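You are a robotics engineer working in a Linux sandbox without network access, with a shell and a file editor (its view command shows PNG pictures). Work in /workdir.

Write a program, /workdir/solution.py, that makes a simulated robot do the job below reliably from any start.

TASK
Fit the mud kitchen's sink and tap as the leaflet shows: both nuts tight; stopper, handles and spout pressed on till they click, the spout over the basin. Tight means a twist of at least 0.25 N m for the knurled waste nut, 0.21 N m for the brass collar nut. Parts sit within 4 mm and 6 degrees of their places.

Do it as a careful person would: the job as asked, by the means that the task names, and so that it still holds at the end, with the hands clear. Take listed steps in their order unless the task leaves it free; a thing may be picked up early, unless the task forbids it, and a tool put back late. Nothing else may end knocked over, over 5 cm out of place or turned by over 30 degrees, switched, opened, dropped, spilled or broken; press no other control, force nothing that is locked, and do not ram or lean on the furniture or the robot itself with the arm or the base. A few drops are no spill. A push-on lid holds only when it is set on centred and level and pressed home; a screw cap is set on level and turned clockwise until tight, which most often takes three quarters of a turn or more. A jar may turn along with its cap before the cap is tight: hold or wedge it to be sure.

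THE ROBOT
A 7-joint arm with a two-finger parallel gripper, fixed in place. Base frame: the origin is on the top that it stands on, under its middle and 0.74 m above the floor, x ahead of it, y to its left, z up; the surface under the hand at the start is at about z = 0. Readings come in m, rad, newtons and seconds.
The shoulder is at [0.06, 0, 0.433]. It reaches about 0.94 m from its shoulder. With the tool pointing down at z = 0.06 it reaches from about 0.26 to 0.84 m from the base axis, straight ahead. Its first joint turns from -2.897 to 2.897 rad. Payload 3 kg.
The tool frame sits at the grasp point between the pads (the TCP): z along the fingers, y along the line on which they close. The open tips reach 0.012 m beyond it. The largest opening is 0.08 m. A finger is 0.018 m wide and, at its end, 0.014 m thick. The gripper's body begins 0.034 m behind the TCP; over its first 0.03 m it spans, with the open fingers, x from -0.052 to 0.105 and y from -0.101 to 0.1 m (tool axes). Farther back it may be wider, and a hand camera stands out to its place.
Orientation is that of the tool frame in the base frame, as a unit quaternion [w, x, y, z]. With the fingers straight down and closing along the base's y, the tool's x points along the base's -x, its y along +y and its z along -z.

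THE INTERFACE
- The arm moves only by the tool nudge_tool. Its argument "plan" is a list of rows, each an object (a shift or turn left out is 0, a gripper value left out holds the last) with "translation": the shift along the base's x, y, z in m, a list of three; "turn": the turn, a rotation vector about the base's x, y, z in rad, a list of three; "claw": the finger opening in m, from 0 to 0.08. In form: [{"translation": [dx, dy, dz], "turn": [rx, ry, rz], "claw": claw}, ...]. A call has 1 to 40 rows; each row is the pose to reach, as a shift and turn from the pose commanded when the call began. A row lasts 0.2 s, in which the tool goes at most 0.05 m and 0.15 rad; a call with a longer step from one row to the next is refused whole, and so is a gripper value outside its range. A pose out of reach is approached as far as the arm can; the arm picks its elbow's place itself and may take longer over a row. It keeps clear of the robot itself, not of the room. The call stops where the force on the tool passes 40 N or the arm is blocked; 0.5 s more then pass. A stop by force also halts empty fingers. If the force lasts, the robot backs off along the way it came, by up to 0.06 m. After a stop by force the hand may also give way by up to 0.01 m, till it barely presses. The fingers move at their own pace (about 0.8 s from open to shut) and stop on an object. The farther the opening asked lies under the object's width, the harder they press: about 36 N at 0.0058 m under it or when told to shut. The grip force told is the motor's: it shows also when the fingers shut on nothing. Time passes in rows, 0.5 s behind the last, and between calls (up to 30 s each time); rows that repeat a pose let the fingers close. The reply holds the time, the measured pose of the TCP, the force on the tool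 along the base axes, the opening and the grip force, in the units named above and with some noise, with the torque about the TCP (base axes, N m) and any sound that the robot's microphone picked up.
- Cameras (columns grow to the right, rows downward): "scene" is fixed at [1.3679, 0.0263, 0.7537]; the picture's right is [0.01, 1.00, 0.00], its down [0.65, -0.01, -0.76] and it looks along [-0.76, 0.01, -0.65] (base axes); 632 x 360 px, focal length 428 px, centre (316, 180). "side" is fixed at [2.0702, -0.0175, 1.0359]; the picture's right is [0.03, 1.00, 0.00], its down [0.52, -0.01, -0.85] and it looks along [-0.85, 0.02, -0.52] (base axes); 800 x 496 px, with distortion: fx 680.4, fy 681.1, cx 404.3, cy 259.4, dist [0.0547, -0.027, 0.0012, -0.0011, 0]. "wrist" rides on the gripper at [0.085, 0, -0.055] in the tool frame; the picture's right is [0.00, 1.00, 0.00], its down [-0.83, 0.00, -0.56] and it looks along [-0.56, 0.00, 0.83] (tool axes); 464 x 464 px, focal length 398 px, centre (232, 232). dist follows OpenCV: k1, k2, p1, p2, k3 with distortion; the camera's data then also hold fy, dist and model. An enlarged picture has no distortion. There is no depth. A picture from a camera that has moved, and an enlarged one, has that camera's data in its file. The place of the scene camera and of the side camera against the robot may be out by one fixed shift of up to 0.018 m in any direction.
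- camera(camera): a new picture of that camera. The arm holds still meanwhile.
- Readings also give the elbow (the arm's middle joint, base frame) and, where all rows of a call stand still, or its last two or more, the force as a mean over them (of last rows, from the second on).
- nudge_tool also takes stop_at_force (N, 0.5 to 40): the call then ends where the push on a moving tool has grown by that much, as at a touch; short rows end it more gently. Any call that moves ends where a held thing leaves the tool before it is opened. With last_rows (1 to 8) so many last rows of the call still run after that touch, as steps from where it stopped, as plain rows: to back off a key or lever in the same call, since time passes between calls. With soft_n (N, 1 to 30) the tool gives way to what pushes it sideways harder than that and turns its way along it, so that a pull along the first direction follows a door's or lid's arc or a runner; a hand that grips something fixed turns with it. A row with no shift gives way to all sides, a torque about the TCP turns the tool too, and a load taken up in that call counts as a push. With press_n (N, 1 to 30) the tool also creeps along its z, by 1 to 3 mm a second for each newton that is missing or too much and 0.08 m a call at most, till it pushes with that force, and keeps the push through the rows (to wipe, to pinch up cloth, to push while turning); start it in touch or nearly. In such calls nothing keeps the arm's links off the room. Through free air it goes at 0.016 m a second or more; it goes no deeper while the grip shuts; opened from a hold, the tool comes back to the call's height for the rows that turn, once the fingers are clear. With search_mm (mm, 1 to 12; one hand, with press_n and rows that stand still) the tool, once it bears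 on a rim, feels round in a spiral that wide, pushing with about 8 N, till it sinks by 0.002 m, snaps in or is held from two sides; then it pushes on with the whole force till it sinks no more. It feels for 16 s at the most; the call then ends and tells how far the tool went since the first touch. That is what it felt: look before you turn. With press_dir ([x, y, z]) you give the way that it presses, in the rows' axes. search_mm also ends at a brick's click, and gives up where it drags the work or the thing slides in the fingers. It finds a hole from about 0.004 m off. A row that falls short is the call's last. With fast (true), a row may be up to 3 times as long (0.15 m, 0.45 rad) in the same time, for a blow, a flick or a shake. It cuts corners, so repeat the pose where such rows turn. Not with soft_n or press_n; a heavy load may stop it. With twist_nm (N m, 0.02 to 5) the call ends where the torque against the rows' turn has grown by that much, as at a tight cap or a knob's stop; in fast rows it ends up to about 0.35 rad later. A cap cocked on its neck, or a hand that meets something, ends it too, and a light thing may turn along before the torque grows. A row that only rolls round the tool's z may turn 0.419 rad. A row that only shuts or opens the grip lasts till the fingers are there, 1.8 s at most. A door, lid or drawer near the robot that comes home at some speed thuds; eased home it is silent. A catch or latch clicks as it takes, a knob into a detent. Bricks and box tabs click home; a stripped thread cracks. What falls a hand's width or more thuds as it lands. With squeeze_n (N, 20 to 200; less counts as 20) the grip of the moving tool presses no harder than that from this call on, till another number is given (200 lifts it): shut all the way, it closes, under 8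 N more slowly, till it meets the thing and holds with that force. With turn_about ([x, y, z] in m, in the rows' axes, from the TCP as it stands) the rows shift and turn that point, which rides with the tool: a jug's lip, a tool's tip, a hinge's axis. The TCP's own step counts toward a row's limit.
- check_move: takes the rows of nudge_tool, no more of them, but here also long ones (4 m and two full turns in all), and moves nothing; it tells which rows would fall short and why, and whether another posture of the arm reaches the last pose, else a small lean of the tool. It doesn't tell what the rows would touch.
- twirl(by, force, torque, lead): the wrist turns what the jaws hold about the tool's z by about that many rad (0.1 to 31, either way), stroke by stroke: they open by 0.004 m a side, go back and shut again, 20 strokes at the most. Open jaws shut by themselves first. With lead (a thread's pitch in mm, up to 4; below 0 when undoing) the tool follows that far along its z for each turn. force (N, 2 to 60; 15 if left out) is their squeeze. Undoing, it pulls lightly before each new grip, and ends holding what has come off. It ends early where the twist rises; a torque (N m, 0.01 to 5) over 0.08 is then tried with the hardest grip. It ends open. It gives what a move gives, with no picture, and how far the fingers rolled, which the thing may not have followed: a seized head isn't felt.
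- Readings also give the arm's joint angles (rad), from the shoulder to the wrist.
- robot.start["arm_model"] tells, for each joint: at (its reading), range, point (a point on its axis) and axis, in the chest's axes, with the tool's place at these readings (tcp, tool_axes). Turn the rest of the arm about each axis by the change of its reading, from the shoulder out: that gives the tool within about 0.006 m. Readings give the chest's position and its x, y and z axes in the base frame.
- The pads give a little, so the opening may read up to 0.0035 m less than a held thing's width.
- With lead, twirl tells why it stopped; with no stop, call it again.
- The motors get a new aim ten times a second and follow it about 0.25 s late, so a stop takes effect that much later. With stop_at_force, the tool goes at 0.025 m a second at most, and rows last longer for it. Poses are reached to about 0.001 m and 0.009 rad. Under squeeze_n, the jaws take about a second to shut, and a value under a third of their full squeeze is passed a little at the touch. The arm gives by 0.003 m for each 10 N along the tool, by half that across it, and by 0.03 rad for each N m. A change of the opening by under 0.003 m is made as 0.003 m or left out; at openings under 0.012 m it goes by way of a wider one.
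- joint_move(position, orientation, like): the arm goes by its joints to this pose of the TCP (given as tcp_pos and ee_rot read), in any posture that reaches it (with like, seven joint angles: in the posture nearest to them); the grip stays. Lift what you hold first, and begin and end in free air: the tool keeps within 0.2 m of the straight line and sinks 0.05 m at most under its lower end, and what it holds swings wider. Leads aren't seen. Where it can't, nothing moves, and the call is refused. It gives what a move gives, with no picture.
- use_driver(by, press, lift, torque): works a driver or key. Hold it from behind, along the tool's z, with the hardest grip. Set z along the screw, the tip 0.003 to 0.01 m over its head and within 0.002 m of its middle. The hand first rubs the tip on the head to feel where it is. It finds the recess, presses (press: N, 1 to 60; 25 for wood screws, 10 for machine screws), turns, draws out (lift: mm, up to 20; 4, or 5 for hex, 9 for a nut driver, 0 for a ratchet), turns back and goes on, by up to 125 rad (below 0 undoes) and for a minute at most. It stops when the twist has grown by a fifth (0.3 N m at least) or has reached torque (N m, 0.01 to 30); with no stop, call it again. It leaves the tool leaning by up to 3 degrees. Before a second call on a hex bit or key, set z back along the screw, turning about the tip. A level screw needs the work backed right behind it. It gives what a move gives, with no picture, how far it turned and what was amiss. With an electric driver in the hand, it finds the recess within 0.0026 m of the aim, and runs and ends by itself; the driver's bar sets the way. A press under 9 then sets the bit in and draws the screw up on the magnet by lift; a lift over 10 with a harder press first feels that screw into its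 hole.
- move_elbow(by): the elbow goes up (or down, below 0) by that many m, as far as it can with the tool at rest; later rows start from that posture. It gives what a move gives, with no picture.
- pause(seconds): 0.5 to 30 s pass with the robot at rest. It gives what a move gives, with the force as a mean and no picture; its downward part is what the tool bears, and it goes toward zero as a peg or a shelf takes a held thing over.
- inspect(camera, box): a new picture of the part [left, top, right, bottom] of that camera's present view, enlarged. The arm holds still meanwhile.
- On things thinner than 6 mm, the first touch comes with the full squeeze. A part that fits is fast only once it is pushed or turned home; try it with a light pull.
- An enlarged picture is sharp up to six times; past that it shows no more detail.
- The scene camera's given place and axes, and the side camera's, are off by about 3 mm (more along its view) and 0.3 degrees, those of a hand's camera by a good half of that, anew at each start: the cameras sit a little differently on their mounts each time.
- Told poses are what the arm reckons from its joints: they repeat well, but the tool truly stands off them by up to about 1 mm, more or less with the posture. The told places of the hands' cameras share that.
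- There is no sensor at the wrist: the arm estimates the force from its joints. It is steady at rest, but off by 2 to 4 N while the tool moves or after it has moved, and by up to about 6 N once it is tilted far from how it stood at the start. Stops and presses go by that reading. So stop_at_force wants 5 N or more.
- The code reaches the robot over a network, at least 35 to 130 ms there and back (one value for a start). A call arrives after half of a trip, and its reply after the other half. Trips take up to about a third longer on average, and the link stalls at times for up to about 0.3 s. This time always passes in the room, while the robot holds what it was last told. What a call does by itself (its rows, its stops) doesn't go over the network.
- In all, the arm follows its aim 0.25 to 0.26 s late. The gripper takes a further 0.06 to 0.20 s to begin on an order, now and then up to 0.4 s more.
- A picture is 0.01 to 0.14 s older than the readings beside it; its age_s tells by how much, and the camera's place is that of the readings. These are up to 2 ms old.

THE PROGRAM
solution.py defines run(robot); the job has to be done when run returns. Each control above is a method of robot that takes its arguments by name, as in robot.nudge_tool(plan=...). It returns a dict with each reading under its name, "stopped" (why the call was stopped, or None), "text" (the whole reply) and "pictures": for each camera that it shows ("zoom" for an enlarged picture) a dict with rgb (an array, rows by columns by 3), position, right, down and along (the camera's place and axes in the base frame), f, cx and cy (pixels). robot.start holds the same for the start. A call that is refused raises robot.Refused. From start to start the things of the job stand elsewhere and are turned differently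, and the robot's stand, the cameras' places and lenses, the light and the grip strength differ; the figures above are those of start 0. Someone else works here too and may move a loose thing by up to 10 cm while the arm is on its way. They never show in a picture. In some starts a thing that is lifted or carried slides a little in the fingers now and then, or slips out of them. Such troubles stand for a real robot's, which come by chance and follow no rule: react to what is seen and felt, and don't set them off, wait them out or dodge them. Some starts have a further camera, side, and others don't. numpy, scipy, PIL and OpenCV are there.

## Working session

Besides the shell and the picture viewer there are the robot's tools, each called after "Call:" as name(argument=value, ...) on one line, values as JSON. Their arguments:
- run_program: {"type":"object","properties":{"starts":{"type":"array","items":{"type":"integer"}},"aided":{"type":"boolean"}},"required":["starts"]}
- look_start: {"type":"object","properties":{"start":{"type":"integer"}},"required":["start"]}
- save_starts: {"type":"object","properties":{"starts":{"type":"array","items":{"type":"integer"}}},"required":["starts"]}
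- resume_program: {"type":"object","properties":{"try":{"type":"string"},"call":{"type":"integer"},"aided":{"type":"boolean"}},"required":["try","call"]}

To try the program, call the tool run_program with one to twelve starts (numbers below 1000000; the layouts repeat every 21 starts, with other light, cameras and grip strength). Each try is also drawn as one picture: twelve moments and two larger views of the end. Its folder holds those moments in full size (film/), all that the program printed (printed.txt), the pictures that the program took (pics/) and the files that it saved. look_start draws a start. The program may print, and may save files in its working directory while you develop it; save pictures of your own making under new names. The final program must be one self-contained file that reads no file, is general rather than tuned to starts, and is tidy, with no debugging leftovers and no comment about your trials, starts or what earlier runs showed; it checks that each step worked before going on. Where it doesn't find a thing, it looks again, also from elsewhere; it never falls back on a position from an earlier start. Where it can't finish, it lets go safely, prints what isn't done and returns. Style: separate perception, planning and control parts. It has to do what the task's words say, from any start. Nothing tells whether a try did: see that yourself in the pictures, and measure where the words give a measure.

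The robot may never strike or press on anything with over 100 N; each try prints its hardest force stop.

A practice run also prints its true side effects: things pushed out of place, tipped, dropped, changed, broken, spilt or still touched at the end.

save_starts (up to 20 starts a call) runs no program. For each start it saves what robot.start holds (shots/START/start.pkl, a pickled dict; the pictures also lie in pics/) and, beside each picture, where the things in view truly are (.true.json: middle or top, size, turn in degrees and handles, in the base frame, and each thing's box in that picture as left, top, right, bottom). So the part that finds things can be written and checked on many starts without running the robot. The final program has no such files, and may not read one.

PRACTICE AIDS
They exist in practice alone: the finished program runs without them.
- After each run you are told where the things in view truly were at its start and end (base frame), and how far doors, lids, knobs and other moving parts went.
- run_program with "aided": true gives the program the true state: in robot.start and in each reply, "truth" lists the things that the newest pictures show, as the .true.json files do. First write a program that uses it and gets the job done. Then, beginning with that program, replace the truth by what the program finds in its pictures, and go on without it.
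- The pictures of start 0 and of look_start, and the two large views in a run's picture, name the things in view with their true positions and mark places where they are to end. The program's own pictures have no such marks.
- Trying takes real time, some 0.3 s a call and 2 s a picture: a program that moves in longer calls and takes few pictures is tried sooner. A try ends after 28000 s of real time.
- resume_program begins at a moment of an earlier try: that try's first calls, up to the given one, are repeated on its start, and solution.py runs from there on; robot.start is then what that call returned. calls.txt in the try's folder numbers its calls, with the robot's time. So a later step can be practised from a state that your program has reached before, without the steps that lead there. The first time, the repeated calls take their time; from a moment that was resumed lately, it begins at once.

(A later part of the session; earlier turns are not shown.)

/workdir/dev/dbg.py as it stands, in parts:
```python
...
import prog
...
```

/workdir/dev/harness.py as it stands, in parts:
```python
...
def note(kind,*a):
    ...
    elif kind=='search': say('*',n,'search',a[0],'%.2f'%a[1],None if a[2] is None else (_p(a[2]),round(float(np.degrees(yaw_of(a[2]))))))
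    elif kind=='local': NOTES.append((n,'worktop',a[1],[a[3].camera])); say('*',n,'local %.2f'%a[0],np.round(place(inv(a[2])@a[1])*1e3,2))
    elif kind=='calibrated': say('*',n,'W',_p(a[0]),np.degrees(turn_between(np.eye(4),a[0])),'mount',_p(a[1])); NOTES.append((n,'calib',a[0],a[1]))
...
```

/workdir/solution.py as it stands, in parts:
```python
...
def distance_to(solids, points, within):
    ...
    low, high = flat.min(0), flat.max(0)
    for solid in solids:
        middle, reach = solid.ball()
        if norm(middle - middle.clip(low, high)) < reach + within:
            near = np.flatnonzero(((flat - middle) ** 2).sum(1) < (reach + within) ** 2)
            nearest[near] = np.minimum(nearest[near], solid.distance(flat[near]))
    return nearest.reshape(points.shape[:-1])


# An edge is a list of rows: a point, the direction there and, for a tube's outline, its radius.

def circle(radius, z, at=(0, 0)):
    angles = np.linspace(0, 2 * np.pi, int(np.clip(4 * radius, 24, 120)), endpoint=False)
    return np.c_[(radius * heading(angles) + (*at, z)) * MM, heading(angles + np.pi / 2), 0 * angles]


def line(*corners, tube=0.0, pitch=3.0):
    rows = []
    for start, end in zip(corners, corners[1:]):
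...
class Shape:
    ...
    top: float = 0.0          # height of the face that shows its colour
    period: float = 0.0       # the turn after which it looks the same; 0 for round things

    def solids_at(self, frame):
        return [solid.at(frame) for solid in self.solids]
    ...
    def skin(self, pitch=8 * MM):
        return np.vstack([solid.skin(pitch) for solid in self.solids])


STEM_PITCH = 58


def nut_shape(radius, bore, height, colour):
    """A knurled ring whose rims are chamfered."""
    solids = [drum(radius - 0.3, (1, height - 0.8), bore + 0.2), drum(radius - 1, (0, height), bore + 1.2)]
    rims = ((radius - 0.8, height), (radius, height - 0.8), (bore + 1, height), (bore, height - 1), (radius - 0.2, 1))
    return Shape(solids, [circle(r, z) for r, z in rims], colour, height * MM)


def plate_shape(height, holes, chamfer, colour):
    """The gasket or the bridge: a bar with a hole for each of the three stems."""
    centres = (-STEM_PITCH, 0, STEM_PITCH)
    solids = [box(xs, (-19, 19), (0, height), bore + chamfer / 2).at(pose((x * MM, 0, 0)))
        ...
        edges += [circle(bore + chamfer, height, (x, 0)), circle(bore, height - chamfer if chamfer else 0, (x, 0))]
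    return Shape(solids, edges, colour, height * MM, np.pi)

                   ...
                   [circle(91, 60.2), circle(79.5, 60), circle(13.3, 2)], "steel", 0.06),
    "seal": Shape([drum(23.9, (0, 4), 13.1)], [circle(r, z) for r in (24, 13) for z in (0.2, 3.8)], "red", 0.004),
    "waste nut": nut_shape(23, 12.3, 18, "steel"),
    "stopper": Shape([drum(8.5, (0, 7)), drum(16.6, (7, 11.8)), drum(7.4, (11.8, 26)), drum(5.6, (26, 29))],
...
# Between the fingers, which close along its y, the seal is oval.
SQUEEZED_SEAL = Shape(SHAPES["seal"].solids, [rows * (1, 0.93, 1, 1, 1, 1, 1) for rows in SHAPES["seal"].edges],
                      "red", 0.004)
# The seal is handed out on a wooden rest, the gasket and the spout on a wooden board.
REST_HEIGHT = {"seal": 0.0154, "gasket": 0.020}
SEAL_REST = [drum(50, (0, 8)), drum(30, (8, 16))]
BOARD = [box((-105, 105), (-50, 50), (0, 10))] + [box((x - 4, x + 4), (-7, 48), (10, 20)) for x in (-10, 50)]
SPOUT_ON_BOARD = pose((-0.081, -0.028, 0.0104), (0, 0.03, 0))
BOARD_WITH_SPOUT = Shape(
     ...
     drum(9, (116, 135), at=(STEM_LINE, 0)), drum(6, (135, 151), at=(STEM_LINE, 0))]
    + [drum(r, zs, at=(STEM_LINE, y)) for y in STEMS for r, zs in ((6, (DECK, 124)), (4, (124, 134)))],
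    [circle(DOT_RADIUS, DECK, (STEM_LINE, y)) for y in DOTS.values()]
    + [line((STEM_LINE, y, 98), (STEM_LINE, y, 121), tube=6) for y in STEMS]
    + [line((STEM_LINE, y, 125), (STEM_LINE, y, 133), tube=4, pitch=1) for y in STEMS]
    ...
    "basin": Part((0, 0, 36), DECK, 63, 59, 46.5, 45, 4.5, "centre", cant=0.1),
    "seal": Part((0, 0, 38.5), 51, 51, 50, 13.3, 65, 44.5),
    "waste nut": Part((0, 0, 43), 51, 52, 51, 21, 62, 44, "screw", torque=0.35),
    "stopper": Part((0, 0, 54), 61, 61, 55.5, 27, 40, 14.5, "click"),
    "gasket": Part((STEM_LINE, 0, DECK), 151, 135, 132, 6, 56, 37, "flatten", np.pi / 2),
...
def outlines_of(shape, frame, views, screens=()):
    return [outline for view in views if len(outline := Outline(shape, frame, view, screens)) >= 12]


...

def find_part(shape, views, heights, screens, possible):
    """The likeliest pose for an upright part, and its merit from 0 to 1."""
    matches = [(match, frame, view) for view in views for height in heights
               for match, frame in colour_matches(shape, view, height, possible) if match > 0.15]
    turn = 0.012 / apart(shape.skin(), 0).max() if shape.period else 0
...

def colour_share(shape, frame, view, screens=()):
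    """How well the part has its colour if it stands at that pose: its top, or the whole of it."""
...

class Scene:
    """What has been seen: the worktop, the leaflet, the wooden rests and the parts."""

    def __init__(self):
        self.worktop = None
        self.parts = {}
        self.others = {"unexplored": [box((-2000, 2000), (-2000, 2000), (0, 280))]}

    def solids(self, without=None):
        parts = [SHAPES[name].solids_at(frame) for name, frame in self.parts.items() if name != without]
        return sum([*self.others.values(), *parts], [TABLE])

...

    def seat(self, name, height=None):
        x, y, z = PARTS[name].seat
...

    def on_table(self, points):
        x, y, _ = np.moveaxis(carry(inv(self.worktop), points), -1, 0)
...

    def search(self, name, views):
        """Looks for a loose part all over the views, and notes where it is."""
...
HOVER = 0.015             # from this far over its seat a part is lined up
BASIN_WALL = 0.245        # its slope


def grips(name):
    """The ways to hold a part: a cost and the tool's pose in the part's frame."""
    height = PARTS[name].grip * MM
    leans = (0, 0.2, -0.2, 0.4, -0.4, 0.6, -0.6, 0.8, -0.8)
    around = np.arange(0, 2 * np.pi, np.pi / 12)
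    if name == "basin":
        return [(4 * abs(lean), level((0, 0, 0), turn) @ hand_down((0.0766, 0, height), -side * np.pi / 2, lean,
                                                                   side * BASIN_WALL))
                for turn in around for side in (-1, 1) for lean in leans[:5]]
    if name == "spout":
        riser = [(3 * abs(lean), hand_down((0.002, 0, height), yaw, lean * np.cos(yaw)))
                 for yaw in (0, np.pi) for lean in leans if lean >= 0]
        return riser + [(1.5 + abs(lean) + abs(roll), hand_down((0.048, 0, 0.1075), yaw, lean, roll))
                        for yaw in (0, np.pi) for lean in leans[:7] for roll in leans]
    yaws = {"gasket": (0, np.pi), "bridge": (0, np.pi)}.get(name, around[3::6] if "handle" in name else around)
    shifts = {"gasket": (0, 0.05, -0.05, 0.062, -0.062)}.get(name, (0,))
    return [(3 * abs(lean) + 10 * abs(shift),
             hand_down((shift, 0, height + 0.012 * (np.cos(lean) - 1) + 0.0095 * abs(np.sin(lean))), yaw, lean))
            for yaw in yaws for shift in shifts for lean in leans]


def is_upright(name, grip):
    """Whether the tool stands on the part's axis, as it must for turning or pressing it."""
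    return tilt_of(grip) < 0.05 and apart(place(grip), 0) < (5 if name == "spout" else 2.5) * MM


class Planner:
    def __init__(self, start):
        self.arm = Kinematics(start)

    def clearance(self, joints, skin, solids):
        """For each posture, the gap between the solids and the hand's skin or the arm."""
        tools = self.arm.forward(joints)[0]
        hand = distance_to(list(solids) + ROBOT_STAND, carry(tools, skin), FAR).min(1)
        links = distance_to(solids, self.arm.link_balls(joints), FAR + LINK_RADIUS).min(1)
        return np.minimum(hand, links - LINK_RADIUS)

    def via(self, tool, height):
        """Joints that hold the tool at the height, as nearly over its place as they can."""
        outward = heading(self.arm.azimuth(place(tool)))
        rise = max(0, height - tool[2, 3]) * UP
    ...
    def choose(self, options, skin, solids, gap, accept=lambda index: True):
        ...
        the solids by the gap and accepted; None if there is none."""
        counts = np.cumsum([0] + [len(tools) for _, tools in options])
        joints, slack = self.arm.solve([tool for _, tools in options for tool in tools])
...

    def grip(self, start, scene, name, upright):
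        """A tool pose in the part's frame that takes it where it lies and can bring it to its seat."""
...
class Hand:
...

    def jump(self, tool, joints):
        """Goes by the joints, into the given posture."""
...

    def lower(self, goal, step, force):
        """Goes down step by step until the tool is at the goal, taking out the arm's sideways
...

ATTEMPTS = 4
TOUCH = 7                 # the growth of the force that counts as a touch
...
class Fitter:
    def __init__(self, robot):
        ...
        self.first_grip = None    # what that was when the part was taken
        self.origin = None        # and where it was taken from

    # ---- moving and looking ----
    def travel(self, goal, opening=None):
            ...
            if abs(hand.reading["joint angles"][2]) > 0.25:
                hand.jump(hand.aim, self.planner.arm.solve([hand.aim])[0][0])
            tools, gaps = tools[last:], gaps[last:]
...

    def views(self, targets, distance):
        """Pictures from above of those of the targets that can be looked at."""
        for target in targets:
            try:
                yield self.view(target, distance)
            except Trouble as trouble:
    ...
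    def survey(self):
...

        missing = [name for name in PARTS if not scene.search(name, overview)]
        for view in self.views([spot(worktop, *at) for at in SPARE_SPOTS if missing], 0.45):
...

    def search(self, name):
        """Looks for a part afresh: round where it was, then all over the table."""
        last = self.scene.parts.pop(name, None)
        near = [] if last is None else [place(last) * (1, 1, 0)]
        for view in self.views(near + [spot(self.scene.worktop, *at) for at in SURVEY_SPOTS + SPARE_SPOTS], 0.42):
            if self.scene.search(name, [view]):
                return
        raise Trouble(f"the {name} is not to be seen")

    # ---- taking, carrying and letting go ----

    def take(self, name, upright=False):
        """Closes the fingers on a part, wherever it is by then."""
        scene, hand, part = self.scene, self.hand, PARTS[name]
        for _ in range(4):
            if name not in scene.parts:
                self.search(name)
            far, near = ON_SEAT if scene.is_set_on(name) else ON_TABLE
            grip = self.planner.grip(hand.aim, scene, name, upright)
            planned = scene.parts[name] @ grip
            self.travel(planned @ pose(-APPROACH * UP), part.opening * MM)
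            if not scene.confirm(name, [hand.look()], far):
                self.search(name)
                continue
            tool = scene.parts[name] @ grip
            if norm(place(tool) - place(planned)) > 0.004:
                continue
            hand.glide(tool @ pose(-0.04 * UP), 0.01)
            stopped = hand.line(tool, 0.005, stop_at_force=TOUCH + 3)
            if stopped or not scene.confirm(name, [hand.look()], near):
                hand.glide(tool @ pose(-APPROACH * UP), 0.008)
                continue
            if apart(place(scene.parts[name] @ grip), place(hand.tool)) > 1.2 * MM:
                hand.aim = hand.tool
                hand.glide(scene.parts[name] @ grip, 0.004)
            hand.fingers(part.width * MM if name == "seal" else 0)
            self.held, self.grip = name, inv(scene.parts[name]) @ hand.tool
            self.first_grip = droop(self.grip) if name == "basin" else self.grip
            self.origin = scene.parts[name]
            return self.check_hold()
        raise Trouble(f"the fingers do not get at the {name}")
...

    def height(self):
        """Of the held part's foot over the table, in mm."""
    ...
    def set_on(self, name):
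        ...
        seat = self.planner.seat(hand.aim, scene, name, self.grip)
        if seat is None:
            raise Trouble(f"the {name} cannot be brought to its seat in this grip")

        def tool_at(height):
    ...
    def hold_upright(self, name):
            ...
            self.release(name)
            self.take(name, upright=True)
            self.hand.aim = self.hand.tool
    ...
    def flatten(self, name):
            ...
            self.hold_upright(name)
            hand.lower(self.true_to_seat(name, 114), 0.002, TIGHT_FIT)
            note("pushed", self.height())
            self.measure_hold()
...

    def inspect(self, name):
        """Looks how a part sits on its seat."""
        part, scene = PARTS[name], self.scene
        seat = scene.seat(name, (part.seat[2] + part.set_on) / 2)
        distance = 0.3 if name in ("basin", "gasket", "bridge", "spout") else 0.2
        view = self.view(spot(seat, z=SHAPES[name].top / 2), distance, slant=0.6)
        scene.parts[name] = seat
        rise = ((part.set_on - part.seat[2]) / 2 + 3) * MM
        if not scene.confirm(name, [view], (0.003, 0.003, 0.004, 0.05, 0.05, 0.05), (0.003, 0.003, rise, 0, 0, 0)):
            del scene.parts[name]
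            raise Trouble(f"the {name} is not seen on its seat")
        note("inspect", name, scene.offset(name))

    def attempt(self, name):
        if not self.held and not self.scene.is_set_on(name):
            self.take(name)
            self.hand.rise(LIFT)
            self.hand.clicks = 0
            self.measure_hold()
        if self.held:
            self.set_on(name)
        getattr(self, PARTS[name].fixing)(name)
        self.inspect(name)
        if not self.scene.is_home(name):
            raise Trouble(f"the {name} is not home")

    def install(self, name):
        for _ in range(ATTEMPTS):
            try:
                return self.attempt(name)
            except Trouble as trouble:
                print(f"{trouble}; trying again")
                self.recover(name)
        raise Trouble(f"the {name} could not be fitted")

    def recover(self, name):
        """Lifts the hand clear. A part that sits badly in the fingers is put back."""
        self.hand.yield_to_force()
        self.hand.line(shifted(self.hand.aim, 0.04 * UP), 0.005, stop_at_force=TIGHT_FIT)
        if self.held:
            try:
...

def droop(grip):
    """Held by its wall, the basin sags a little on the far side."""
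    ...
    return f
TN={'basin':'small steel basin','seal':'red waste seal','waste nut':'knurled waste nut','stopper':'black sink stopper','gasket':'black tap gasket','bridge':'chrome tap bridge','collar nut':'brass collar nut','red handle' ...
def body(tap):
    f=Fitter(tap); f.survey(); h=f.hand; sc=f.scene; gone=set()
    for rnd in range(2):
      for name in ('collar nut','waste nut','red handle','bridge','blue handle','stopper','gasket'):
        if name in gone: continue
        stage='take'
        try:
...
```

```bash
cd /workdir/dev; python - <<'E'
from ed import *
# ---------- geometry / world
sub(A,'''    period: float = 0.0       # the turn after which it looks the same; 0 for round things
''','''    period: float = 0.0       # the turn after which it looks the same; 0 for round things
    reversible: bool = False  # it is the same either way up
''')
sub(A,'''        return np.vstack([solid.skin(pitch) for solid in self.solids])
''','''        return np.vstack([solid.skin(pitch) for solid in self.solids])

    def ball(self):
        """The shape's middle, and how far it reaches from there."""
        skin = self.skin()
        middle = (skin.min(0) + skin.max(0)) / 2
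        return middle, norm(skin - middle, axis=1).max()

    def squared(self, frame):
        """Of the poses that look the same, one with z upwards and, if it is round, with y level."""
        if self.reversible and frame[2, 2] < 0:
            frame = frame @ pose(self.top * UP, np.pi * EX)
        if not self.period:
            frame = frame @ level((0, 0, 0), np.arctan2(frame[2, 1], frame[2, 0]))
        return frame
''')
sub(B,'for r, z in rims], colour, height * MM)','for r, z in rims], colour, height * MM, reversible=True)')
sub(B,'colour, height * MM, np.pi)','colour, height * MM, np.pi, reversible=True)')
sub(B,'''    "seal": Shape([drum(23.9, (0, 4), 13.1)], [circle(r, z) for r in (24, 13) for z in (0.2, 3.8)], "red", 0.004),
''','''    "seal": Shape([drum(23.9, (0, 4), 13.1)], [circle(r, z) for r in (24, 13) for z in (0.2, 3.8)], "red", 0.004,
                  reversible=True),
''')
sub(B,'(1, 0.93, 1,','(1, 0.91, 1,')
sub(B,'13.3, 65, 44.5)','13.3, 65, 43.4)')
sub(B,'55.5, 27, 40, 14.5','55.5, 27, 48, 14.5')
sub(B,'''    + [drum(r, zs, at=(STEM_LINE, y)) for y in STEMS for r, zs in ((6, (DECK, 124)), (4, (124, 134)))],
''','''    + [drum(r, zs, at=(STEM_LINE, y)) for y in STEMS for r, zs in ((6, (DECK, 124)), (4, (124, 134)))]
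    + [drum(DOT_RADIUS, (DECK, DECK + 0.1), at=(STEM_LINE, y)) for y in DOTS.values()],
''')
# ---------- perception
sub(C,'''        for solid in solids:
            pixels = self.project(carry(frame, solid.corners())).clip(-9000, 9000)
            cv2.fillConvexPoly(mask, cv2.convexHull(pixels.astype(np.int32)), 1)
        return cv2.dilate(mask, np.ones((5, 5))) > 0
''','''        for solid in solids:
            corners = carry(frame, solid.corners())
            if carry(inv(self.camera), corners)[:, 2].min() > 0:
                cv2.fillConvexPoly(mask, cv2.convexHull(self.project(corners).clip(-9000, 9000).astype(np.int32)), 1)
        return cv2.dilate(mask, np.ones((5, 5))) > 0

    def foreign(self, solids):
        """How much each pixel differs from the usual tone of the known solid that it shows, from 0 to 1."""
        tone = self.tone - 0.85 * self.tone.mean(-1, keepdims=True)
        result, left = np.ones(tone.shape[:2], np.float32), np.ones(tone.shape[:2], bool)
        for solid in sorted(solids, key=lambda solid: -solid.corners()[:, 2].max()):
            area = self.covered([solid], pose()) & left
            if area.any():
                result[area] = ramp(norm(tone[area] - np.median(tone[area], 0), axis=1), 0.1, 0.22)
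                left &= ~area
        return result
''')
sub(D,'''def colour_share(''','''def patches(view, colour, radius):
    """The colour map's patches that are about that wide: their middle pixels and their masks."""
    mask = cv2.morphologyEx((colour > 0.4).astype(np.uint8), cv2.MORPH_CLOSE, np.ones((7, 7)))
    count, labels, stats, middles = cv2.connectedComponentsWithStats(mask)
    for label in range(1, count):
        pixel = view.pixel_size(view.on_level(middles[label], 0.04))
        width = norm(stats[label, 2:4]) * pixel
        if 0.7 * radius < width < 5 * radius and stats[label, cv2.CC_STAT_AREA] * pixel ** 2 > (0.25 * radius) ** 2:
            yield middles[label], labels == label, abs(np.log(width / (2.4 * radius)))


def find_lying(shape, target, views, colours, screens):
    """The pose of a part that lies near the target in whatever way, and its merit from 0 to 1.

    It is first brought onto its colour in all of the views, and then onto the edges."""
    skin = shape.skin(3 * MM)
    skin = skin[np.random.default_rng(0).permutation(len(skin))[:120]]
    middle = pose(shape.ball()[0])
    levers = np.array([np.sqrt(np.mean(np.cross(skin - place(middle), axis) ** 2) * 3) for axis in np.eye(3)])
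    spread = np.r_[1, 1, 1, 1 / levers * (1, 1, bool(shape.period))]

    def merit(stack, _=None):
        points = carry(stack, skin)
        return np.mean([view.sample(colour, view.project(points)).mean(1) for view, colour in zip(views, colours)], 0)

    frames = poses(np.c_[np.tile(target, (80, 1)), Rotation.random(80, 0).as_rotvec()]) @ inv(middle)
    frames = climb(merit, frames, middle, spread * (1, 1, 1, 0, 0, 0), (0.02, 0.01, 0.005), 30)
    frames = climb(merit, frames, middle, spread, np.geomspace(0.008, 0.0005, 14), 30)
    best = None, 0.0
    for frame in distinct(frames, np.vstack(shape.edges)[::10, :3], 0.004, 12):
        frame, support = fit(shape, frame, views, 0.002 * spread, frame @ middle, screens)
        if (score := support * np.sqrt(merit(frame[None])[0])) > best[1]:
            best = frame, score
    return best


def colour_share(''')
between(D,'class Scene:','    def solids(','''class Scene:
    """What has been seen: the worktop, the leaflet, the wooden rests and the parts."""

    def __init__(self):
        self.worktop = None
        self.parts = {}
        self.others = {"unexplored": [box((-2000, 2000), (-2000, 2000), (0, 280))]}
        self.last_seen = {}       # where the parts that are missing were last
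        self.bare_spots = []      # places on the table that parts were handed out on

''')
between(D,'    def on_table(',None,'''    def lose(self, name):
        if name in self.parts:
            self.last_seen[name] = spot(self.parts.pop(name), *SHAPES[name].ball()[0])

    def in_bounds(self, points):
        x, y, _ = np.moveaxis(carry(inv(self.worktop), points), -1, 0)
        return (np.abs(x + 0.13) < 0.33) & (np.abs(y) < 0.65)

    def on_table(self, points):
        free = distance_to(self.others["worktop"] + self.others.get("leaflet", []), points * (1, 1, 0), 0.01) > 0.008
        return free & (apart(points, place(self.worktop)) > 0.12) & self.in_bounds(points)

    def put(self, name, frame):
        """Notes where a part is, and with it the wooden rest that it may be on."""
        self.parts[name] = frame
        if tilt_of(frame) < 0.1 and abs(frame[2, 3] - REST_HEIGHT.get(name, -1)) < 3 * MM:
            if name == "seal":
                self.others["seal rest"] = [solid.at(level(place(frame) * (1, 1, 0))) for solid in SEAL_REST]
            if name == "spout":
                board = level(place(frame), yaw_of(frame)) @ pose(-place(SPOUT_ON_BOARD))
                self.others["board"] = [solid.at(board) for solid in BOARD]

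    def find_handed_out(self, name, views):
        """Looks all over the views for a part that stands as it was handed out."""
        screens = self.others["worktop"] + self.others.get("leaflet", [])
        shape, height = (BOARD_WITH_SPOUT, 0) if name == "spout" else (SHAPES[name], REST_HEIGHT.get(name, 0))
        frame, merit = find_part(shape, views, height, screens, self.on_table)
        note("search", name, merit, frame)
        if merit < (0.45 if name == "spout" else 0.55):
            return False
        self.put(name, frame @ SPOUT_ON_BOARD if name == "spout" else frame)
        if name not in REST_HEIGHT:
            self.bare_spots.append(place(frame))
        return True

    def stray_colour(self, name, view):
        """Where the view shows the part's colour, other than on the things that are known."""
        hidden = view.covered(self.others["leaflet"] + ROBOT_STAND, pose()) | (view.finger_mask() > 0)
        return view.colour(SHAPES[name].colour) * view.foreign(self.screens(name)) * ~hidden

    def leads(self, name, view):
        """The places where the view may show a missing part, the likeliest first."""
        leads = []
        for pixel, _, misfit in patches(view, self.stray_colour(name, view), SHAPES[name].ball()[1]):
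            ray = np.linspace(place(view.camera), view.on_level(pixel, 0), 200)
            point = ray[np.argmax(distance_to(self.solids(name), ray, 0.02) < 0.01)]
            if self.in_bounds(point):
                leads.append((misfit + apart(point, self.last_seen.get(name, point)) / 0.3, point))
        return [point for _, point in sorted(leads, key=lambda lead: lead[0])]

    def find_stray(self, name, target, views):
        """Looks for a part in views from round the target. It may have fallen over or onto something."""
        shape = SHAPES[name]
        colours = [self.stray_colour(name, view) for view in views]
        colours = [colour * sum(mask for _, mask, _ in patches(view, colour, shape.ball()[1]))
                   for view, colour in zip(views, colours)]
        frame, merit = find_lying(shape, target, views, [c.astype(np.float32) for c in colours], self.screens(name))
        note("stray", name, merit, frame, views)
        if merit < 0.35:
            return False
        frame = shape.squared(frame)
        if frame[2, 2] > np.cos(0.08) and abs(frame[2, 3]) < 2.5 * MM:
            frame = level(place(frame) * (1, 1, 0), yaw_of(frame))
        self.put(name, frame)
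        return True

    def confirm(self, name, views, leeway, search=None, pivot=None, shape=None):
        """Looks for a part about where it was last known, and notes where it is."""
        shape, screens, frame = shape or SHAPES[name], self.screens(name), self.parts[name]
        pivot = level(place(frame), yaw_of(frame)) if pivot is None else pivot
        shows = np.r_[1, 1, 1, (np.abs(frame[:3, 2] @ pivot[:3, :3]) < 0.85) | bool(shape.period)]
        frame, support = fit(shape, frame, views, leeway * shows, pivot, screens, (search or leeway) * shows)
        colour = max(colour_share(shape, frame, view, screens) for view in views)
        note("confirm", name, support, colour, frame, self.parts[name], pivot, views)
        if support < 0.4 or colour < 0.3:
            return False
        self.parts[name] = frame
        return True
''')
sub(D,'def find_part(shape, views, heights,','def find_part(shape, views, height,')
sub(D,'''for view in views for height in heights
''','''for view in views
''')
sub(B,'''REST_HEIGHT = {"seal": 0.0154, "gasket": 0.020}''','''REST_HEIGHT = {"seal": 0.0154, "gasket": 0.020, "spout": 0.0104}''')
sub(B,'pose((-0.081, -0.028, 0.0104),','pose((-0.081, -0.028, REST_HEIGHT["spout"]),')
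sub(D,'''about that wide: their middle pixels and their masks."""''','''about as wide as a ball of that radius.

    For each: its middle pixel, its mask and how much its width is out."""''')

# ---------- planning
between(E,'def grips(name):','class Planner:','''def grips(name):
    """The ways to hold a part from above: a cost and the tool's pose in the part's frame."""
    height = PARTS[name].grip * MM
    leans = (0, 0.2, -0.2, 0.4, -0.4, 0.6, -0.6, 0.8, -0.8)
    around = np.arange(0, 2 * np.pi, np.pi / 12)
    if name == "basin":
        return [(4 * abs(lean), level((0, 0, 0), turn) @ hand_down((0.0766, 0, height), -side * np.pi / 2, lean,
                                                                   side * BASIN_WALL))
                for turn in around for side in (-1, 1) for lean in leans[:5]]
    if name == "spout":
        riser = [(3 * abs(lean), hand_down((0.002, 0, height), yaw, lean * np.cos(yaw)))
                 for yaw in (0, np.pi) for lean in leans if lean >= 0]
        return riser + [(1.5 + abs(lean) + abs(roll), hand_down((0.048, 0, 0.1075), yaw, lean, roll))
                        for yaw in (0, np.pi) for lean in leans[:7] for roll in leans]
    yaws = {"gasket": (0, np.pi), "bridge": (0, np.pi)}.get(name, around[3::6] if "handle" in name else around)
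    shifts = {"gasket": (0, 0.05, -0.05, 0.062, -0.062), "bridge": (0, 0.03, -0.03)}.get(name, (0,))
    highest = SHAPES[name].skin()[:, 2].max() + FINGERTIP - 3.5 * MM
    rises = [0] + [rise for rise in (0.0035, 0.007) if height + rise <= highest]
    return [(3 * abs(lean) + 10 * abs(shift) + 300 * rise,
             hand_down((shift, 0, height + rise + FINGERTIP * (np.cos(lean) - 1) + 0.0095 * abs(np.sin(lean))),
                       yaw, lean))
            for yaw in yaws for shift in shifts for lean in leans for rise in rises]


def side_grips(name):
    """The ways to hold a part that has fallen over, from all round each line that it can be pinched on."""
    height = SHAPES[name].top
    plate = [pose((x, y, height / 2), turn) for x in (-0.029, 0.029)
             for y, turn in ((0, (0, 0, 0)), (-0.009, np.pi / 2 * EX), (0.009, np.pi / 2 * EX))]
    cross = [level(0.02 * UP, yaw) for yaw in (np.pi / 4, -np.pi / 4)]
    pinches = {"basin": [], "gasket": plate, "bridge": plate, "red handle": cross, "blue handle": cross,
               "stopper": [pose(0.0095 * UP)], "spout": [level(0.052 * UP, np.pi / 2)]}
    return [(50 * back, pinch @ level((0, 0, 0), turn) @ pose(turn=lean * EY) @ pose(-back * UP))
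            for pinch in pinches.get(name, [pose(height / 2 * UP)]) for turn in (0, np.pi)
            for lean in np.arange(0, 2 * np.pi, np.pi / 18) for back in (0.001, 0.005, 0.008)]


def is_upright(name, grip):
    """Whether the tool stands on the part's axis and holds it well, as it must for turning or pressing it."""
    return (tilt_of(grip) < 0.05 and apart(place(grip), 0) < (5 if name == "spout" else 2.5) * MM
            and grip[2, 3] / MM < PARTS[name].grip + 3)


def unrest(name, frames):
    """The angle between the poses and the way that the part should be set down: the spout flat, the others upright."""
    up = frames[..., 2, 1 if name == "spout" else 2]
    return np.arccos(np.clip(np.abs(up) if name == "spout" or SHAPES[name].reversible else up, -1, 1))


def ways_to_set_down(name, grip):
    """For a part in that grip: the cost, and the tool's pose over the origin, for each lean of the hand.

    The part comes as near to the table as the hand lets it."""
    load = carry(inv(grip), SHAPES[name].skin())
    part_low = carry(LEANS, load)[..., 2].min(1)
    hand_low = carry(LEANS, hand_skin(PARTS[name].opening * MM))[..., 2].min(1)
    fall = (part_low - hand_low + 2 * MM).clip(0)
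    costs = unrest(name, LEANS @ inv(grip)) + 30 * fall + 0.3 * np.arccos(-LEANS[:, 2, 2]) ** 2
    tools = LEANS.copy()
    tools[:, :3, 3] = -carry(LEANS, load).mean(1) * (1, 1, 0) + np.outer(fall - part_low, UP)
    return costs, tools


''')
sub(E,'''BASIN_WALL = 0.245        # its slope
''','''BASIN_WALL = 0.245        # its slope
FINGERTIP = 0.012
LEANS = np.array([hand_down((0, 0, 0), 0, pitch, roll) for pitch in np.arange(-0.7, 1.01, 0.1)
                  for roll in (0, -0.25, 0.25, -0.7, 0.7)])
''')
sub(E,'links = distance_to(solids, self','links = distance_to([*solids, TABLE], self')
between(E,'    def grip(self','    def seat(self','''    def grip(self, start, scene, name, choices, accept):
        """The best of the grips (cost, tool pose in the part's frame) that takes the part where it lies
        and is accepted; None if there is none."""
        frame, opening = scene.parts[name], PARTS[name].opening * MM
        skin = hand_skin(opening)
        choices = [(cost, grip) for cost, grip in choices if carry(frame @ grip, skin)[:, 2].min() > GRIP_GAP]
        tools = [frame @ grip for _, grip in choices]
        options = [(cost + effort, [tool, tool @ pose(-APPROACH * UP), shifted(tool, LIFT * UP)])
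                   for (cost, _), effort, tool in zip(choices, self.effort(start, tools), tools)]
        solids = [solid for solid in scene.solids(name) if solid is not TABLE]
        best = self.choose(options, skin, solids, GRIP_GAP, lambda index: accept(tools[index], choices[index][1]))
        return None if best is None else choices[best][1]

    def grip_to_fix(self, start, scene, name):
        choices = [(cost, grip) for cost, grip in grips(name) if is_upright(name, grip)]
        return self.grip(start, scene, name, choices, lambda tool, grip: True)

    def grip_to_set_on(self, start, scene, name):
        fallen = scene.parts[name][2, 2] < np.cos(0.5)
        if fallen and name not in ("basin", "spout"):
            return None
        return self.grip(start, scene, name, self.fallen_grips(scene, name) if fallen else grips(name),
                         lambda tool, grip: self.seat(tool, scene, name, grip) is not None)

    def grip_to_set_down(self, start, scene, name):
        choices = [(cost + 3 * ways_to_set_down(name, grip)[0].min(), grip)
                   for cost, grip in self.fallen_grips(scene, name)]
        return self.grip(start, scene, name, choices,
                         lambda tool, grip: self.rest(tool, scene, name, grip) is not None)

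    @staticmethod
    def fallen_grips(scene, name):
        """The grips that come from above, close about level and keep the open hand off the part."""
        frame, skin = scene.parts[name], SHAPES[name].skin(4 * MM)
        hand = HAND + finger_solids(PARTS[name].opening * MM)
        choices = side_grips(name) or grips(name)
        return [(cost + 0.5 * tilt_of(frame @ grip) ** 2, grip) for cost, grip in choices
                if (frame @ grip)[2, 2] < -np.cos(1.1) and abs((frame @ grip)[2, 1]) < 0.6
                and distance_to(hand, carry(inv(grip), skin), 0.01).min() > 2 * MM]

    def rest(self, start, scene, name, grip):
        """The tool's pose that sets the held part down on a free spot of the table; None if there is none."""
        costs, tools = ways_to_set_down(name, grip)
        options = []
        for point in scene.bare_spots:
            awkward = 2 * abs(apart(point, self.arm.shoulder) - 0.55)
            for index in np.argsort(costs)[:4]:
                for turn in np.arange(-np.pi, np.pi, np.pi / 4):
                    tool = level(point, self.arm.azimuth(point) + turn) @ tools[index]
                    options.append((3 * costs[index] + awkward + 0.3 * abs(np.sin(turn)),
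                                    [tool, tool @ pose(-0.05 * UP), shifted(tool, LIFT * UP)]))
        skin = hand_skin(PARTS[name].opening * MM, carry(inv(grip), SHAPES[name].skin()))
        best = self.choose(options, skin, [solid for solid in scene.solids(name) if solid is not TABLE], 0.012)
        return None if best is None else options[best][1][0]

''')
sub(E,'''        counts = np.cumsum([0] + [len(tools)''','''        if not options:
            return None
        counts = np.cumsum([0] + [len(tools)''')
# ---------- control
between(G,'    def jump(','    def lower(','''    def right_elbow(self, joints):
        """Brings the arm into the given posture, or at least its elbow up, with the tool where it is."""
        x, y, z, w = Rotation.from_matrix(self.aim[:3, :3]).as_quat().tolist()
        try:
            stopped = self.call("joint_move", position=place(self.aim).tolist(), orientation=[w, x, y, z],
                                like=joints.tolist())
        except Trouble:
            stopped = self.call("move_elbow", by=0.2)
        if stopped:
            raise Trouble(f"a move was stopped: {stopped}")

''')
# ---------- job
sub(H,'ATTEMPTS = 4','ATTEMPTS = 9')
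sub(H,'hand.jump(hand.aim, self.planner','hand.right_elbow(self.planner')
sub(H,'''        self.origin = None        # and where it was taken from
''','')
sub(H,'scene.search(name, ','scene.find_handed_out(name, ',0)
between(H,'    def search(self','    def height(self','''    def search(self, name):
        """Looks for a part afresh: on its seat or in the basin if it was last there, then round
        where it was, then all over the table."""
        scene = self.scene
        scene.lose(name)
        near = [scene.last_seen[name] * (1, 1, 0)] if name in scene.last_seen else []
        if near and apart(near[0], place(scene.seat(name))) < 0.04 and self.inspect(name):
            return
        if near and apart(near[0], place(scene.worktop)) < 0.1 and self.look_into_basin(name):
            return
        examined = []
        for view in self.views(near + [spot(scene.worktop, *at) for at in SURVEY_SPOTS + SPARE_SPOTS], 0.45):
            if name == "gasket":      # the board may have been moved, with the spout on it
                scene.find_handed_out("spout", [view])
            for lead in scene.leads(name, view)[:3]:
                if all(apart(lead, other) > 0.025 for other in examined):
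                    examined.append(lead)
                    if self.examine(name, lead):
                        return
        raise Trouble(f"the {name} is not to be seen")

    def examine(self, name, target):
        """Looks at a place from three sides, to see whether the part lies there and how."""
        distance, outward = 0.18 + 1.7 * SHAPES[name].ball()[1], self.planner.arm.azimuth(target)
        views = []
        for turn in (-2, 0, 2):
            views += self.views([target], distance, outward + turn, 0.5)
        return len(views) > 1 and self.scene.find_stray(name, target, views)

    def look_into_basin(self, name):
        """Steel on steel shows only by its edges."""
        scene = self.scene
        if name != "waste nut":
            return False
        floor = scene.seat("seal")
        view = self.view(place(floor), 0.25)
        scene.parts[name] = floor
        if not scene.confirm(name, [view], (0.004, 0.004, 0.002, 0.1, 0.1, 0), (0.045, 0.045, 0, 0, 0, 0)):
            del scene.parts[name]
        return name in scene.parts

    # ---- taking, carrying and letting go ----

    def take(self, name, planners):
        """Closes the fingers on a part, wherever it is by then, in the first grip that one of the
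        planners finds. Returns which of them it was."""
        scene, hand, part = self.scene, self.hand, PARTS[name]
        for _ in range(4):
            plans = ((planner, planner(hand.aim, scene, name)) for planner in planners)
            planner, grip = next((plan for plan in plans if plan[1] is not None), (None, None))
            if grip is None:
                scene.lose(name)
                raise Trouble(f"the {name} cannot be gripped where it lies")
            far, near = ON_SEAT if scene.is_set_on(name) else ON_TABLE
            planned = scene.parts[name] @ grip
            self.travel(planned @ pose(-APPROACH * UP), part.opening * MM)
            if not scene.confirm(name, [hand.look()], far):
                scene.lose(name)
                raise Trouble(f"the {name} is no longer where it was")
            tool = scene.parts[name] @ grip
            if norm(place(tool) - place(planned)) > 0.004:
                continue
            hand.glide(tool @ pose(-0.04 * UP), 0.01)
            stopped = hand.line(tool, 0.005, stop_at_force=TOUCH + 3)
            if stopped or not scene.confirm(name, [hand.look()], near):
                hand.glide(tool @ pose(-APPROACH * UP), 0.008)
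                continue
            if apart(place(scene.parts[name] @ grip), place(hand.tool)) > 1.2 * MM:
                hand.aim = hand.tool
                hand.glide(scene.parts[name] @ grip, 0.004)
            hand.fingers(part.width * MM if name == "seal" else 0)
            self.held, self.grip = name, inv(scene.parts[name]) @ hand.tool
            self.first_grip = droop(self.grip) if name == "basin" else self.grip
            self.check_hold()
            return planner
        scene.lose(name)
        raise Trouble(f"the fingers do not get at the {name}")

    def check_hold(self, view=None):
        """Empty fingers shut. They are not shut on the soft seal, so that it has to be seen."""
        name, frame = self.held, self.hand.tool @ inv(self.grip)
        self.scene.parts[name] = frame
        if self.hand.opening < 2 * MM or name == "seal" and view and colour_share(SHAPES[name], frame, view) < 0.25:
            self.held = None
            self.scene.lose(name)
            raise Trouble(f"the {name} is not in the fingers")

    def measure_hold(self):
        """Sees how the part sits in the fingers."""
        name, view = self.held, self.hand.look()
        self.check_hold(view)
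        frame = self.scene.parts[name] = view.tool @ inv(self.first_grip)
        if name == "seal":
            self.scene.parts[name] = frame @ level((0, 0, 0), yaw_of(self.first_grip))
            seen = self.scene.confirm(name, [view], (0.004, 0.0003, 0.001, 0, 0.03, 0), (0.005, 0, 0.003, 0, 0.1, 0),
                                      view.tool, SQUEEZED_SEAL)
        else:
            roll = 0.12 if name == "spout" else 0.04
            seen = self.scene.confirm(name, [view], (0.003, 0.001, 0.003, 0.03, 0.06, 0.02),
                                      (0.007, 0.001, 0.007, roll, 0.15, 0.03), view.tool)
        if not seen:
            raise Trouble(f"the {name} is not seen in the fingers")
        self.grip = inv(self.scene.parts[name]) @ view.tool

    def release(self, name):
        """Opens the fingers, if they hold the part, and draws them back."""
        hand = self.hand
        if self.held:
            hand.ease()
            self.held, self.scene.parts[name] = None, hand.tool @ inv(self.grip)
            opening = min(PARTS[name].opening * MM, hand.opening + 0.03)
            if hand.opening < opening:
                sag = (opening - hand.opening) / 2 * abs(hand.aim[2, 1])
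                hand.run([shifted(hand.aim, sag * UP)] * 4, opening)
            away = UP if name == "basin" else -hand.aim[:3, 2]
            if hand.line(shifted(hand.aim, 0.05 * away), 0.005, stop_at_force=SNAG):
                raise Trouble(f"the fingers are caught at the {name}")

    def set_down(self):
        """Sets the held part on a free spot of the table, as nearly upright as the grip allows."""
        name, hand = self.held, self.hand
        tool = self.planner.rest(hand.aim, self.scene, name, self.grip)
        if tool is None:
            raise Trouble(f"there is no room to set the {name} down")
        self.travel(shifted(tool, LIFT * UP))
        self.check_hold()
        hand.sink(LIFT + MM, TOUCH, 0.003)
        note("set down", name, unrest(name, hand.tool @ inv(self.grip)), tilt_of(hand.tool), hand.tool @ inv(self.grip) @ (0, 0, 0, 1))
        self.release(name)
        self.scene.lose(name)

''')
sub(H,'''    def views(self, targets, distance):
        """Pictures from above of those of the targets that can be looked at."""
        for target in targets:
            try:
                yield self.view(target, distance)''','''    def views(self, targets, *viewpoint):
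        """Pictures of those of the targets that can be looked at."""
        for target in targets:
            try:
                yield self.view(target, *viewpoint)''')
sub(H,'self.take(name, upright=True)','self.take(name, [self.planner.grip_to_fix])')
sub(H,'''        if seat is None:
            raise Trouble(f"the {name} cannot be brought''','''        if seat is None:
            self.set_down()
            raise Trouble(f"the {name} cannot be brought''')
sub(H,'''            hand.lower(self.true_to_seat(name, 114), 0.002, TIGHT_FIT)
''','''            lowest = GASKET_PUSHES[0][-1] - self.grip[2, 3] / MM
            hand.lower(self.true_to_seat(name, max(114, lowest)), 0.002, TIGHT_FIT)
''')
between(H,'    def inspect(self','def droop(','''    def inspect(self, name):
        """Looks whether a part is on its seat, and how it sits there."""
        part, scene = PARTS[name], self.scene
        seat = scene.seat(name, (part.seat[2] + part.set_on) / 2)
        distance = 0.3 if name in ("basin", "gasket", "bridge", "spout") else 0.2
        view = self.view(spot(seat, z=SHAPES[name].top / 2), distance, slant=0.6)
        scene.parts[name] = seat
        rise = ((part.set_on - part.seat[2]) / 2 + 3) * MM
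        if not scene.confirm(name, [view], (0.003, 0.003, 0.004, 0.05, 0.05, 0.05), (0.003, 0.003, rise, 0, 0, 0)):
            scene.lose(name)
            return False
        note("inspect", name, scene.offset(name))
        return True

    def attempt(self, name):
        """Fits the part. One that has fallen over or lies awkwardly is only set down properly.
        Returns whether the part is home."""
        scene, planner = self.scene, self.planner
        if name not in scene.parts:
            self.search(name)
        if not self.held and not scene.is_set_on(name):
            purpose = self.take(name, [planner.grip_to_set_on, planner.grip_to_set_down])
            self.hand.rise(LIFT)
            self.hand.clicks = 0
            if purpose == planner.grip_to_set_down:
                self.set_down()
                return False
            self.measure_hold()
        if self.held:
            self.set_on(name)
        getattr(self, PARTS[name].fixing)(name)
        return self.inspect(name) and scene.is_home(name)

    def install(self, name):
        troubled = False
        for _ in range(ATTEMPTS):
            try:
                if troubled:
                    self.recover()
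                troubled = False
                if self.attempt(name):
                    return
            except Trouble as trouble:
                print(f"{trouble}; trying again")
                troubled = self.held is not None or not troubled
        raise Trouble(f"the {name} could not be fitted")

    def recover(self):
        """Lifts the hand clear. A part that sits badly in the fingers is set down."""
        self.hand.yield_to_force()
        self.hand.line(shifted(self.hand.aim, 0.04 * UP), 0.005, stop_at_force=TIGHT_FIT)
        if self.held:
            try:
                self.measure_hold()
            except Trouble as trouble:
                print(trouble)
                if self.held:
                    self.set_down()

    def give_up(self):
        """Leaves the hand empty and clear of the work, as far as that can be done safely."""
        try:
            self.recover()
            if self.held:
                self.set_down()
            self.hand.line(shifted(self.hand.aim, 0.05 * UP), 0.005, stop_at_force=TOUCH + 3)
        except Trouble as trouble:
            print(f"the hand stays where it is: {trouble}")


''')
sub('/workdir/dev/harness.py',"    elif kind=='local'","""    elif kind=='stray':
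        nm,m,f,vs=a
        if f is not None: NOTES.append((n,nm,f,[v.camera for v in vs])); say('*',n,'stray',nm,'%.2f'%m,'mid',np.round(spot(f,*SHAPES[nm].ball()[0])*1e3,1),'tilt %.0f'%np.degrees(np.arccos(np.clip(f[2,2],-1,1))),TRUTH(nm))
        else: say('*',n,'stray',nm,'none',TRUTH(nm))
    elif kind=='local'""")
open('/workdir/dev/harness.py','a').write('''
TN={'basin':'small steel basin','seal':'red waste seal','waste nut':'knurled waste nut','stopper':'black sink stopper','gasket':'black tap gasket','bridge':'chrome tap bridge','collar nut':'brass collar nut','red handle':'red tap handle','blue handle':'blue tap handle','spout':'swan neck spout'}
def TRUTH(nm):
    for _,_,r in TAP[0].log[::-1][:3]:
        tt=r.get('truth') if isinstance(r,dict) else None
        if tt:
            tt=tt['things'] if isinstance(tt,dict) else tt
            e=[x for x in tt if x['name']==TN[nm]]
            if e: return 'true %s tilt %s'%(np.round(np.array(e[0]['centre'])*1e3).tolist(),e[0]['tilt'])
    return ''
''')
E
cat > e6.py <<'E'
"""injected drops: the first carry of each part ends by opening the fingers on the way"""
import random as _rnd
def body(tap):
    f=Fitter(tap); f.survey(); rg=_rnd.Random(SEED+int(abs(f.scene.worktop[0,3])*1e6)); armed={n for n in DROPS}
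    h=f.hand; follow=h.follow
    def bad_follow(tools,gaps,claw=None):
        if f.held in armed and len(tools)>5:
            armed.discard(f.held); k=max(1,int(len(tools)*rg.uniform(0.0,FAR_SHARE))); follow(tools[:k],gaps,claw)
            h.aim=h.tool; t=h.aim@pose(turn=(rg.gauss(0,.08),rg.gauss(0,.25),0)); h.run([blend(h.aim,t,s/6) for s in range(1,7)])
            say('EV drop',f.held,np.round(place(inv(f.scene.worktop)@h.tool)*1e3)); h.run([h.aim]*4,min(0.08,h.opening+0.02)); h.run([h.aim]*5,0.0434 if f.held=='seal' else 0)
            raise Trouble('dropped')
        follow(tools,gaps,claw)
    h.follow=bad_follow
    for name in NAMES:
        say('=====',name)
        try: f.install(name); say('EV fitted',name)
        except Trouble as t: say('EV FAILED',name,t); f.give_up()
def run(robot): devrun(robot,body)
E
cat > mk6.sh <<'E'
cd /workdir; sh dev/mk.sh e6; echo "SEED=$1; FAR_SHARE=$2; NAMES=list(PARTS)[$3]; DROPS=list(PARTS)[${4:-$3}]" >> solution.py
E
sh mk6.sh 1 0.55 4: ; python - <<'E'
from dbg import *
import time
f=surveyed(41,1,4); sc=f.scene
for nm,T in [('bridge',pose((0,.010,.019),np.pi/2*EX)),('collar nut',pose((0,0,.016),np.pi/2*EY)),('red handle',pose((0,0,.026),np.pi*EY)),('red handle',pose((0,0,.0097),1.117*EY)@level((0,0,0),np.pi/4)),('spout',pose((0,0,.012),np.pi/2*EX)),('gasket',pose())]:
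  old=sc.parts[nm]
  for yaw in (0,2,4):
    sc.parts[nm]=level(sc.bare_spots[0],yaw)@T; t=time.time()
    g=f.planner.grip_to_set_on(f.hand.aim,sc,nm); kind='on'
    if g is None: g=f.planner.grip_to_set_down(f.hand.aim,sc,nm); kind='down'
    if g is None: print(nm,yaw,None); continue
    s='%s %d %s pick tilt %.2f'%(nm,yaw,kind,tilt_of(sc.parts[nm]@g))
    if kind=='down':
        r=f.planner.rest(f.hand.aim,sc,nm,g); p=r@inv(g); s+=' place tilt %.2f unrest %.2f fall %.1f'%(tilt_of(r),unrest(nm,p),carry(p,SHAPES[nm].skin())[:,2].min()*1e3)
    print(s,'%.1fs'%(time.time()-t))
  sc.parts[nm]=old
E
```

```text
bridge 0 down pick tilt 0.35 place tilt 0.70 unrest 0.87 fall 0.0 2.3s
bridge 2 down pick tilt 0.35 place tilt 0.72 unrest 0.87 fall 0.0 4.7s
bridge 4 down pick tilt 0.17 place tilt 0.70 unrest 0.87 fall 0.0 2.3s
collar nut 0 down pick tilt 0.87 place tilt 0.50 unrest 0.20 fall 0.7 1.2s
collar nut 2 down pick tilt 0.17 place tilt 0.90 unrest 0.50 fall 0.9 1.0s
collar nut 4 down pick tilt 0.52 place tilt 0.90 unrest 0.15 fall 3.3 0.7s
red handle 0 down pick tilt 0.17 place tilt 0.90 unrest 2.07 fall 0.0 2.9s
red handle 2 down pick tilt 0.17 place tilt 0.90 unrest 2.07 fall 0.0 2.9s
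red handle 4 down pick tilt 0.17 place tilt 0.90 unrest 2.07 fall 0.0 2.9s
red handle 0 down pick tilt 0.28 place tilt 0.80 unrest 0.60 fall 0.0 2.6s
red handle 2 down pick tilt 0.07 place tilt 0.80 unrest 0.25 fall -0.0 3.7s
red handle 4 down pick tilt 0.28 place tilt 0.80 unrest 0.60 fall 0.0 2.6s
spout 0 down pick tilt 0.35 place tilt 0.30 unrest 0.05 fall 0.0 1.7s
spout 2 None
spout 4 on pick tilt 0.00 0.1s
gasket 0 on pick tilt 0.00 0.1s
gasket 2 on pick tilt 0.20 0.1s
gasket 4 on pick tilt 0.00 0.1s
```

```bash
cd /workdir/dev; python - <<'E'
from ed import *
sub(E,'''               "stopper": [pose(0.0095 * UP)], "spout": [level(0.052 * UP, np.pi / 2)]}
    return [(50 * back, pinch''','''               "stopper": [pose(0.0095 * UP)],
               "spout": [level(0.052 * UP, np.pi / 2), pose((0.048, 0, 0.1075), np.pi / 2 * EX)]}
    return [(50 * back + 30 * abs(pinch[0, 3]),
             pinch''')
sub(E,'+ 0.3 * np.arccos(-LEANS[:, 2, 2]) ** 2','+ 0.1 * np.arccos(-LEANS[:, 2, 2]) ** 2')
sub(E,'cost + 0.5 * tilt_of(frame @ grip) ** 2','cost + 0.3 * tilt_of(frame @ grip) ** 2')
sub(E,'cost + 3 * ways_to_set_down','cost + 5 * ways_to_set_down')
sub(E,'(3 * costs[index] + awkward','(5 * costs[index] + awkward')
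E
sh mk6.sh 1 0.55 4: ; cat > q8.py <<'E'
from dbg import *
import time
f=surveyed(41,1,4); sc=f.scene
for nm,T in [('red handle',pose((0,0,.026),np.pi*EY)),('red handle',pose((0,0,.0097),1.117*EY)@level((0,0,0),np.pi/4)),('spout',pose((0,0,.012),np.pi/2*EX)),('stopper',pose((0,0,.0208),2.147*EY))]:
  old=sc.parts[nm]
  for yaw in (0,1.5,3,4.5):
    sc.parts[nm]=level(sc.bare_spots[3],yaw)@T; t=time.time(); kept={k:sc.parts.pop(k) for k in ('bridge',)}
    g=f.planner.grip_to_set_on(f.hand.aim,sc,nm); kind='on'
    if g is None: g=f.planner.grip_to_set_down(f.hand.aim,sc,nm); kind='down'
    if g is None: print(nm,yaw,None); sc.parts.update(kept); continue
    s='%s %d %s pick tilt %.2f'%(nm,yaw,kind,tilt_of(sc.parts[nm]@g))
    if kind=='down':
        r=f.planner.rest(f.hand.aim,sc,nm,g); p=r@inv(g); s+=' place tilt %.2f unrest %.2f fall %.1f'%(tilt_of(r),unrest(nm,p),carry(p,SHAPES[nm].skin())[:,2].min()*1e3)
    print(s,'%.1fs'%(time.time()-t)); sc.parts.update(kept)
  sc.parts[nm]=old
E
python q8.py
```

```text
red handle 0 down pick tilt 0.17 place tilt 1.00 unrest 1.97 fall 0.0 2.6s
red handle 1 down pick tilt 0.17 place tilt 1.00 unrest 1.97 fall 0.0 3.3s
red handle 3 down pick tilt 0.00 place tilt 1.00 unrest 2.14 fall 0.0 4.3s
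red handle 4 down pick tilt 0.00 place tilt 1.00 unrest 2.14 fall 0.0 4.0s
red handle 0 None
red handle 1 down pick tilt 0.59 place tilt 0.50 unrest 0.02 fall 0.0 1.1s
red handle 3 None
red handle 4 down pick tilt 0.24 place tilt 0.60 unrest 0.27 fall 1.3 1.7s
spout 0 down pick tilt 0.52 place tilt 0.50 unrest 0.02 fall 0.0 4.3s
spout 1.5 None
spout 3 on pick tilt 0.00 0.2s
spout 4 on pick tilt 0.00 0.4s
stopper 0 None
stopper 1 down pick tilt 0.75 place tilt 0.50 unrest 0.90 fall -0.0 1.4s
stopper 3 None
stopper 4 down pick tilt 0.23 place tilt 0.60 unrest 1.32 fall 0.9 2.6s
```

```bash
cd /workdir/dev; python - <<'E'
from ed import *
sub(E,'cross = [level(0.02 * UP, yaw) for yaw in (np.pi / 4, -np.pi / 4)]','cross = [level(z * UP, yaw) for z in (0.006, 0.02) for yaw in (np.pi / 4, -np.pi / 4)]')
sub(E,'''def is_upright(''','''def rough_grips(name, frame):
    """Level grips on a small part from every side, however it lies. They only serve to move it."""
    middle, radius = SHAPES[name].ball()
    return [(10 + abs(lean) + 100 * rise, inv(frame) @ hand_down(spot(frame, *middle) + rise * UP, yaw, lean))
            for yaw in np.arange(0, 2 * np.pi, np.pi / 8) for lean in (0, 0.3, 0.6, 0.9) for rise in (0.003, 0.009)
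            if radius < 0.035]


def is_upright(''')
sub(E,'choices = side_grips(name) or grips(name)','choices = side_grips(name) + rough_grips(name, frame) or grips(name)')
E
sh mk6.sh 1 0.55 4: ; python q8.py
```

```text
red handle 0 down pick tilt 0.87 place tilt 0.64 unrest 1.67 fall 1.6 3.9s
red handle 1 down pick tilt 1.05 place tilt 0.64 unrest 1.50 fall 1.6 3.3s
red handle 3 down pick tilt 1.05 place tilt 0.64 unrest 1.50 fall 1.6 3.3s
red handle 4 down pick tilt 1.05 place tilt 0.64 unrest 1.50 fall 1.6 3.2s
red handle 0 down pick tilt 0.60 place tilt 0.50 unrest 0.35 fall 0.0 3.0s
red handle 1 down pick tilt 0.59 place tilt 0.50 unrest 0.02 fall 0.0 1.7s
red handle 3 down pick tilt 0.00 place tilt 0.70 unrest 0.65 fall 0.0 2.8s
red handle 4 down pick tilt 0.24 place tilt 0.60 unrest 0.27 fall 1.3 2.2s
spout 0 down pick tilt 0.52 place tilt 0.50 unrest 0.02 fall 0.0 3.5s
spout 1.5 None
spout 3 on pick tilt 0.00 0.2s
spout 4 on pick tilt 0.00 0.3s
stopper 0 down pick tilt 0.60 place tilt 0.50 unrest 1.11 fall 0.0 2.5s
stopper 1 down pick tilt 0.75 place tilt 0.50 unrest 0.90 fall -0.0 1.5s
stopper 3 down pick tilt 0.00 place tilt 0.90 unrest 1.38 fall -0.0 3.9s
stopper 4 down pick tilt 0.23 place tilt 0.60 unrest 1.32 fall 0.9 2.4s
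```

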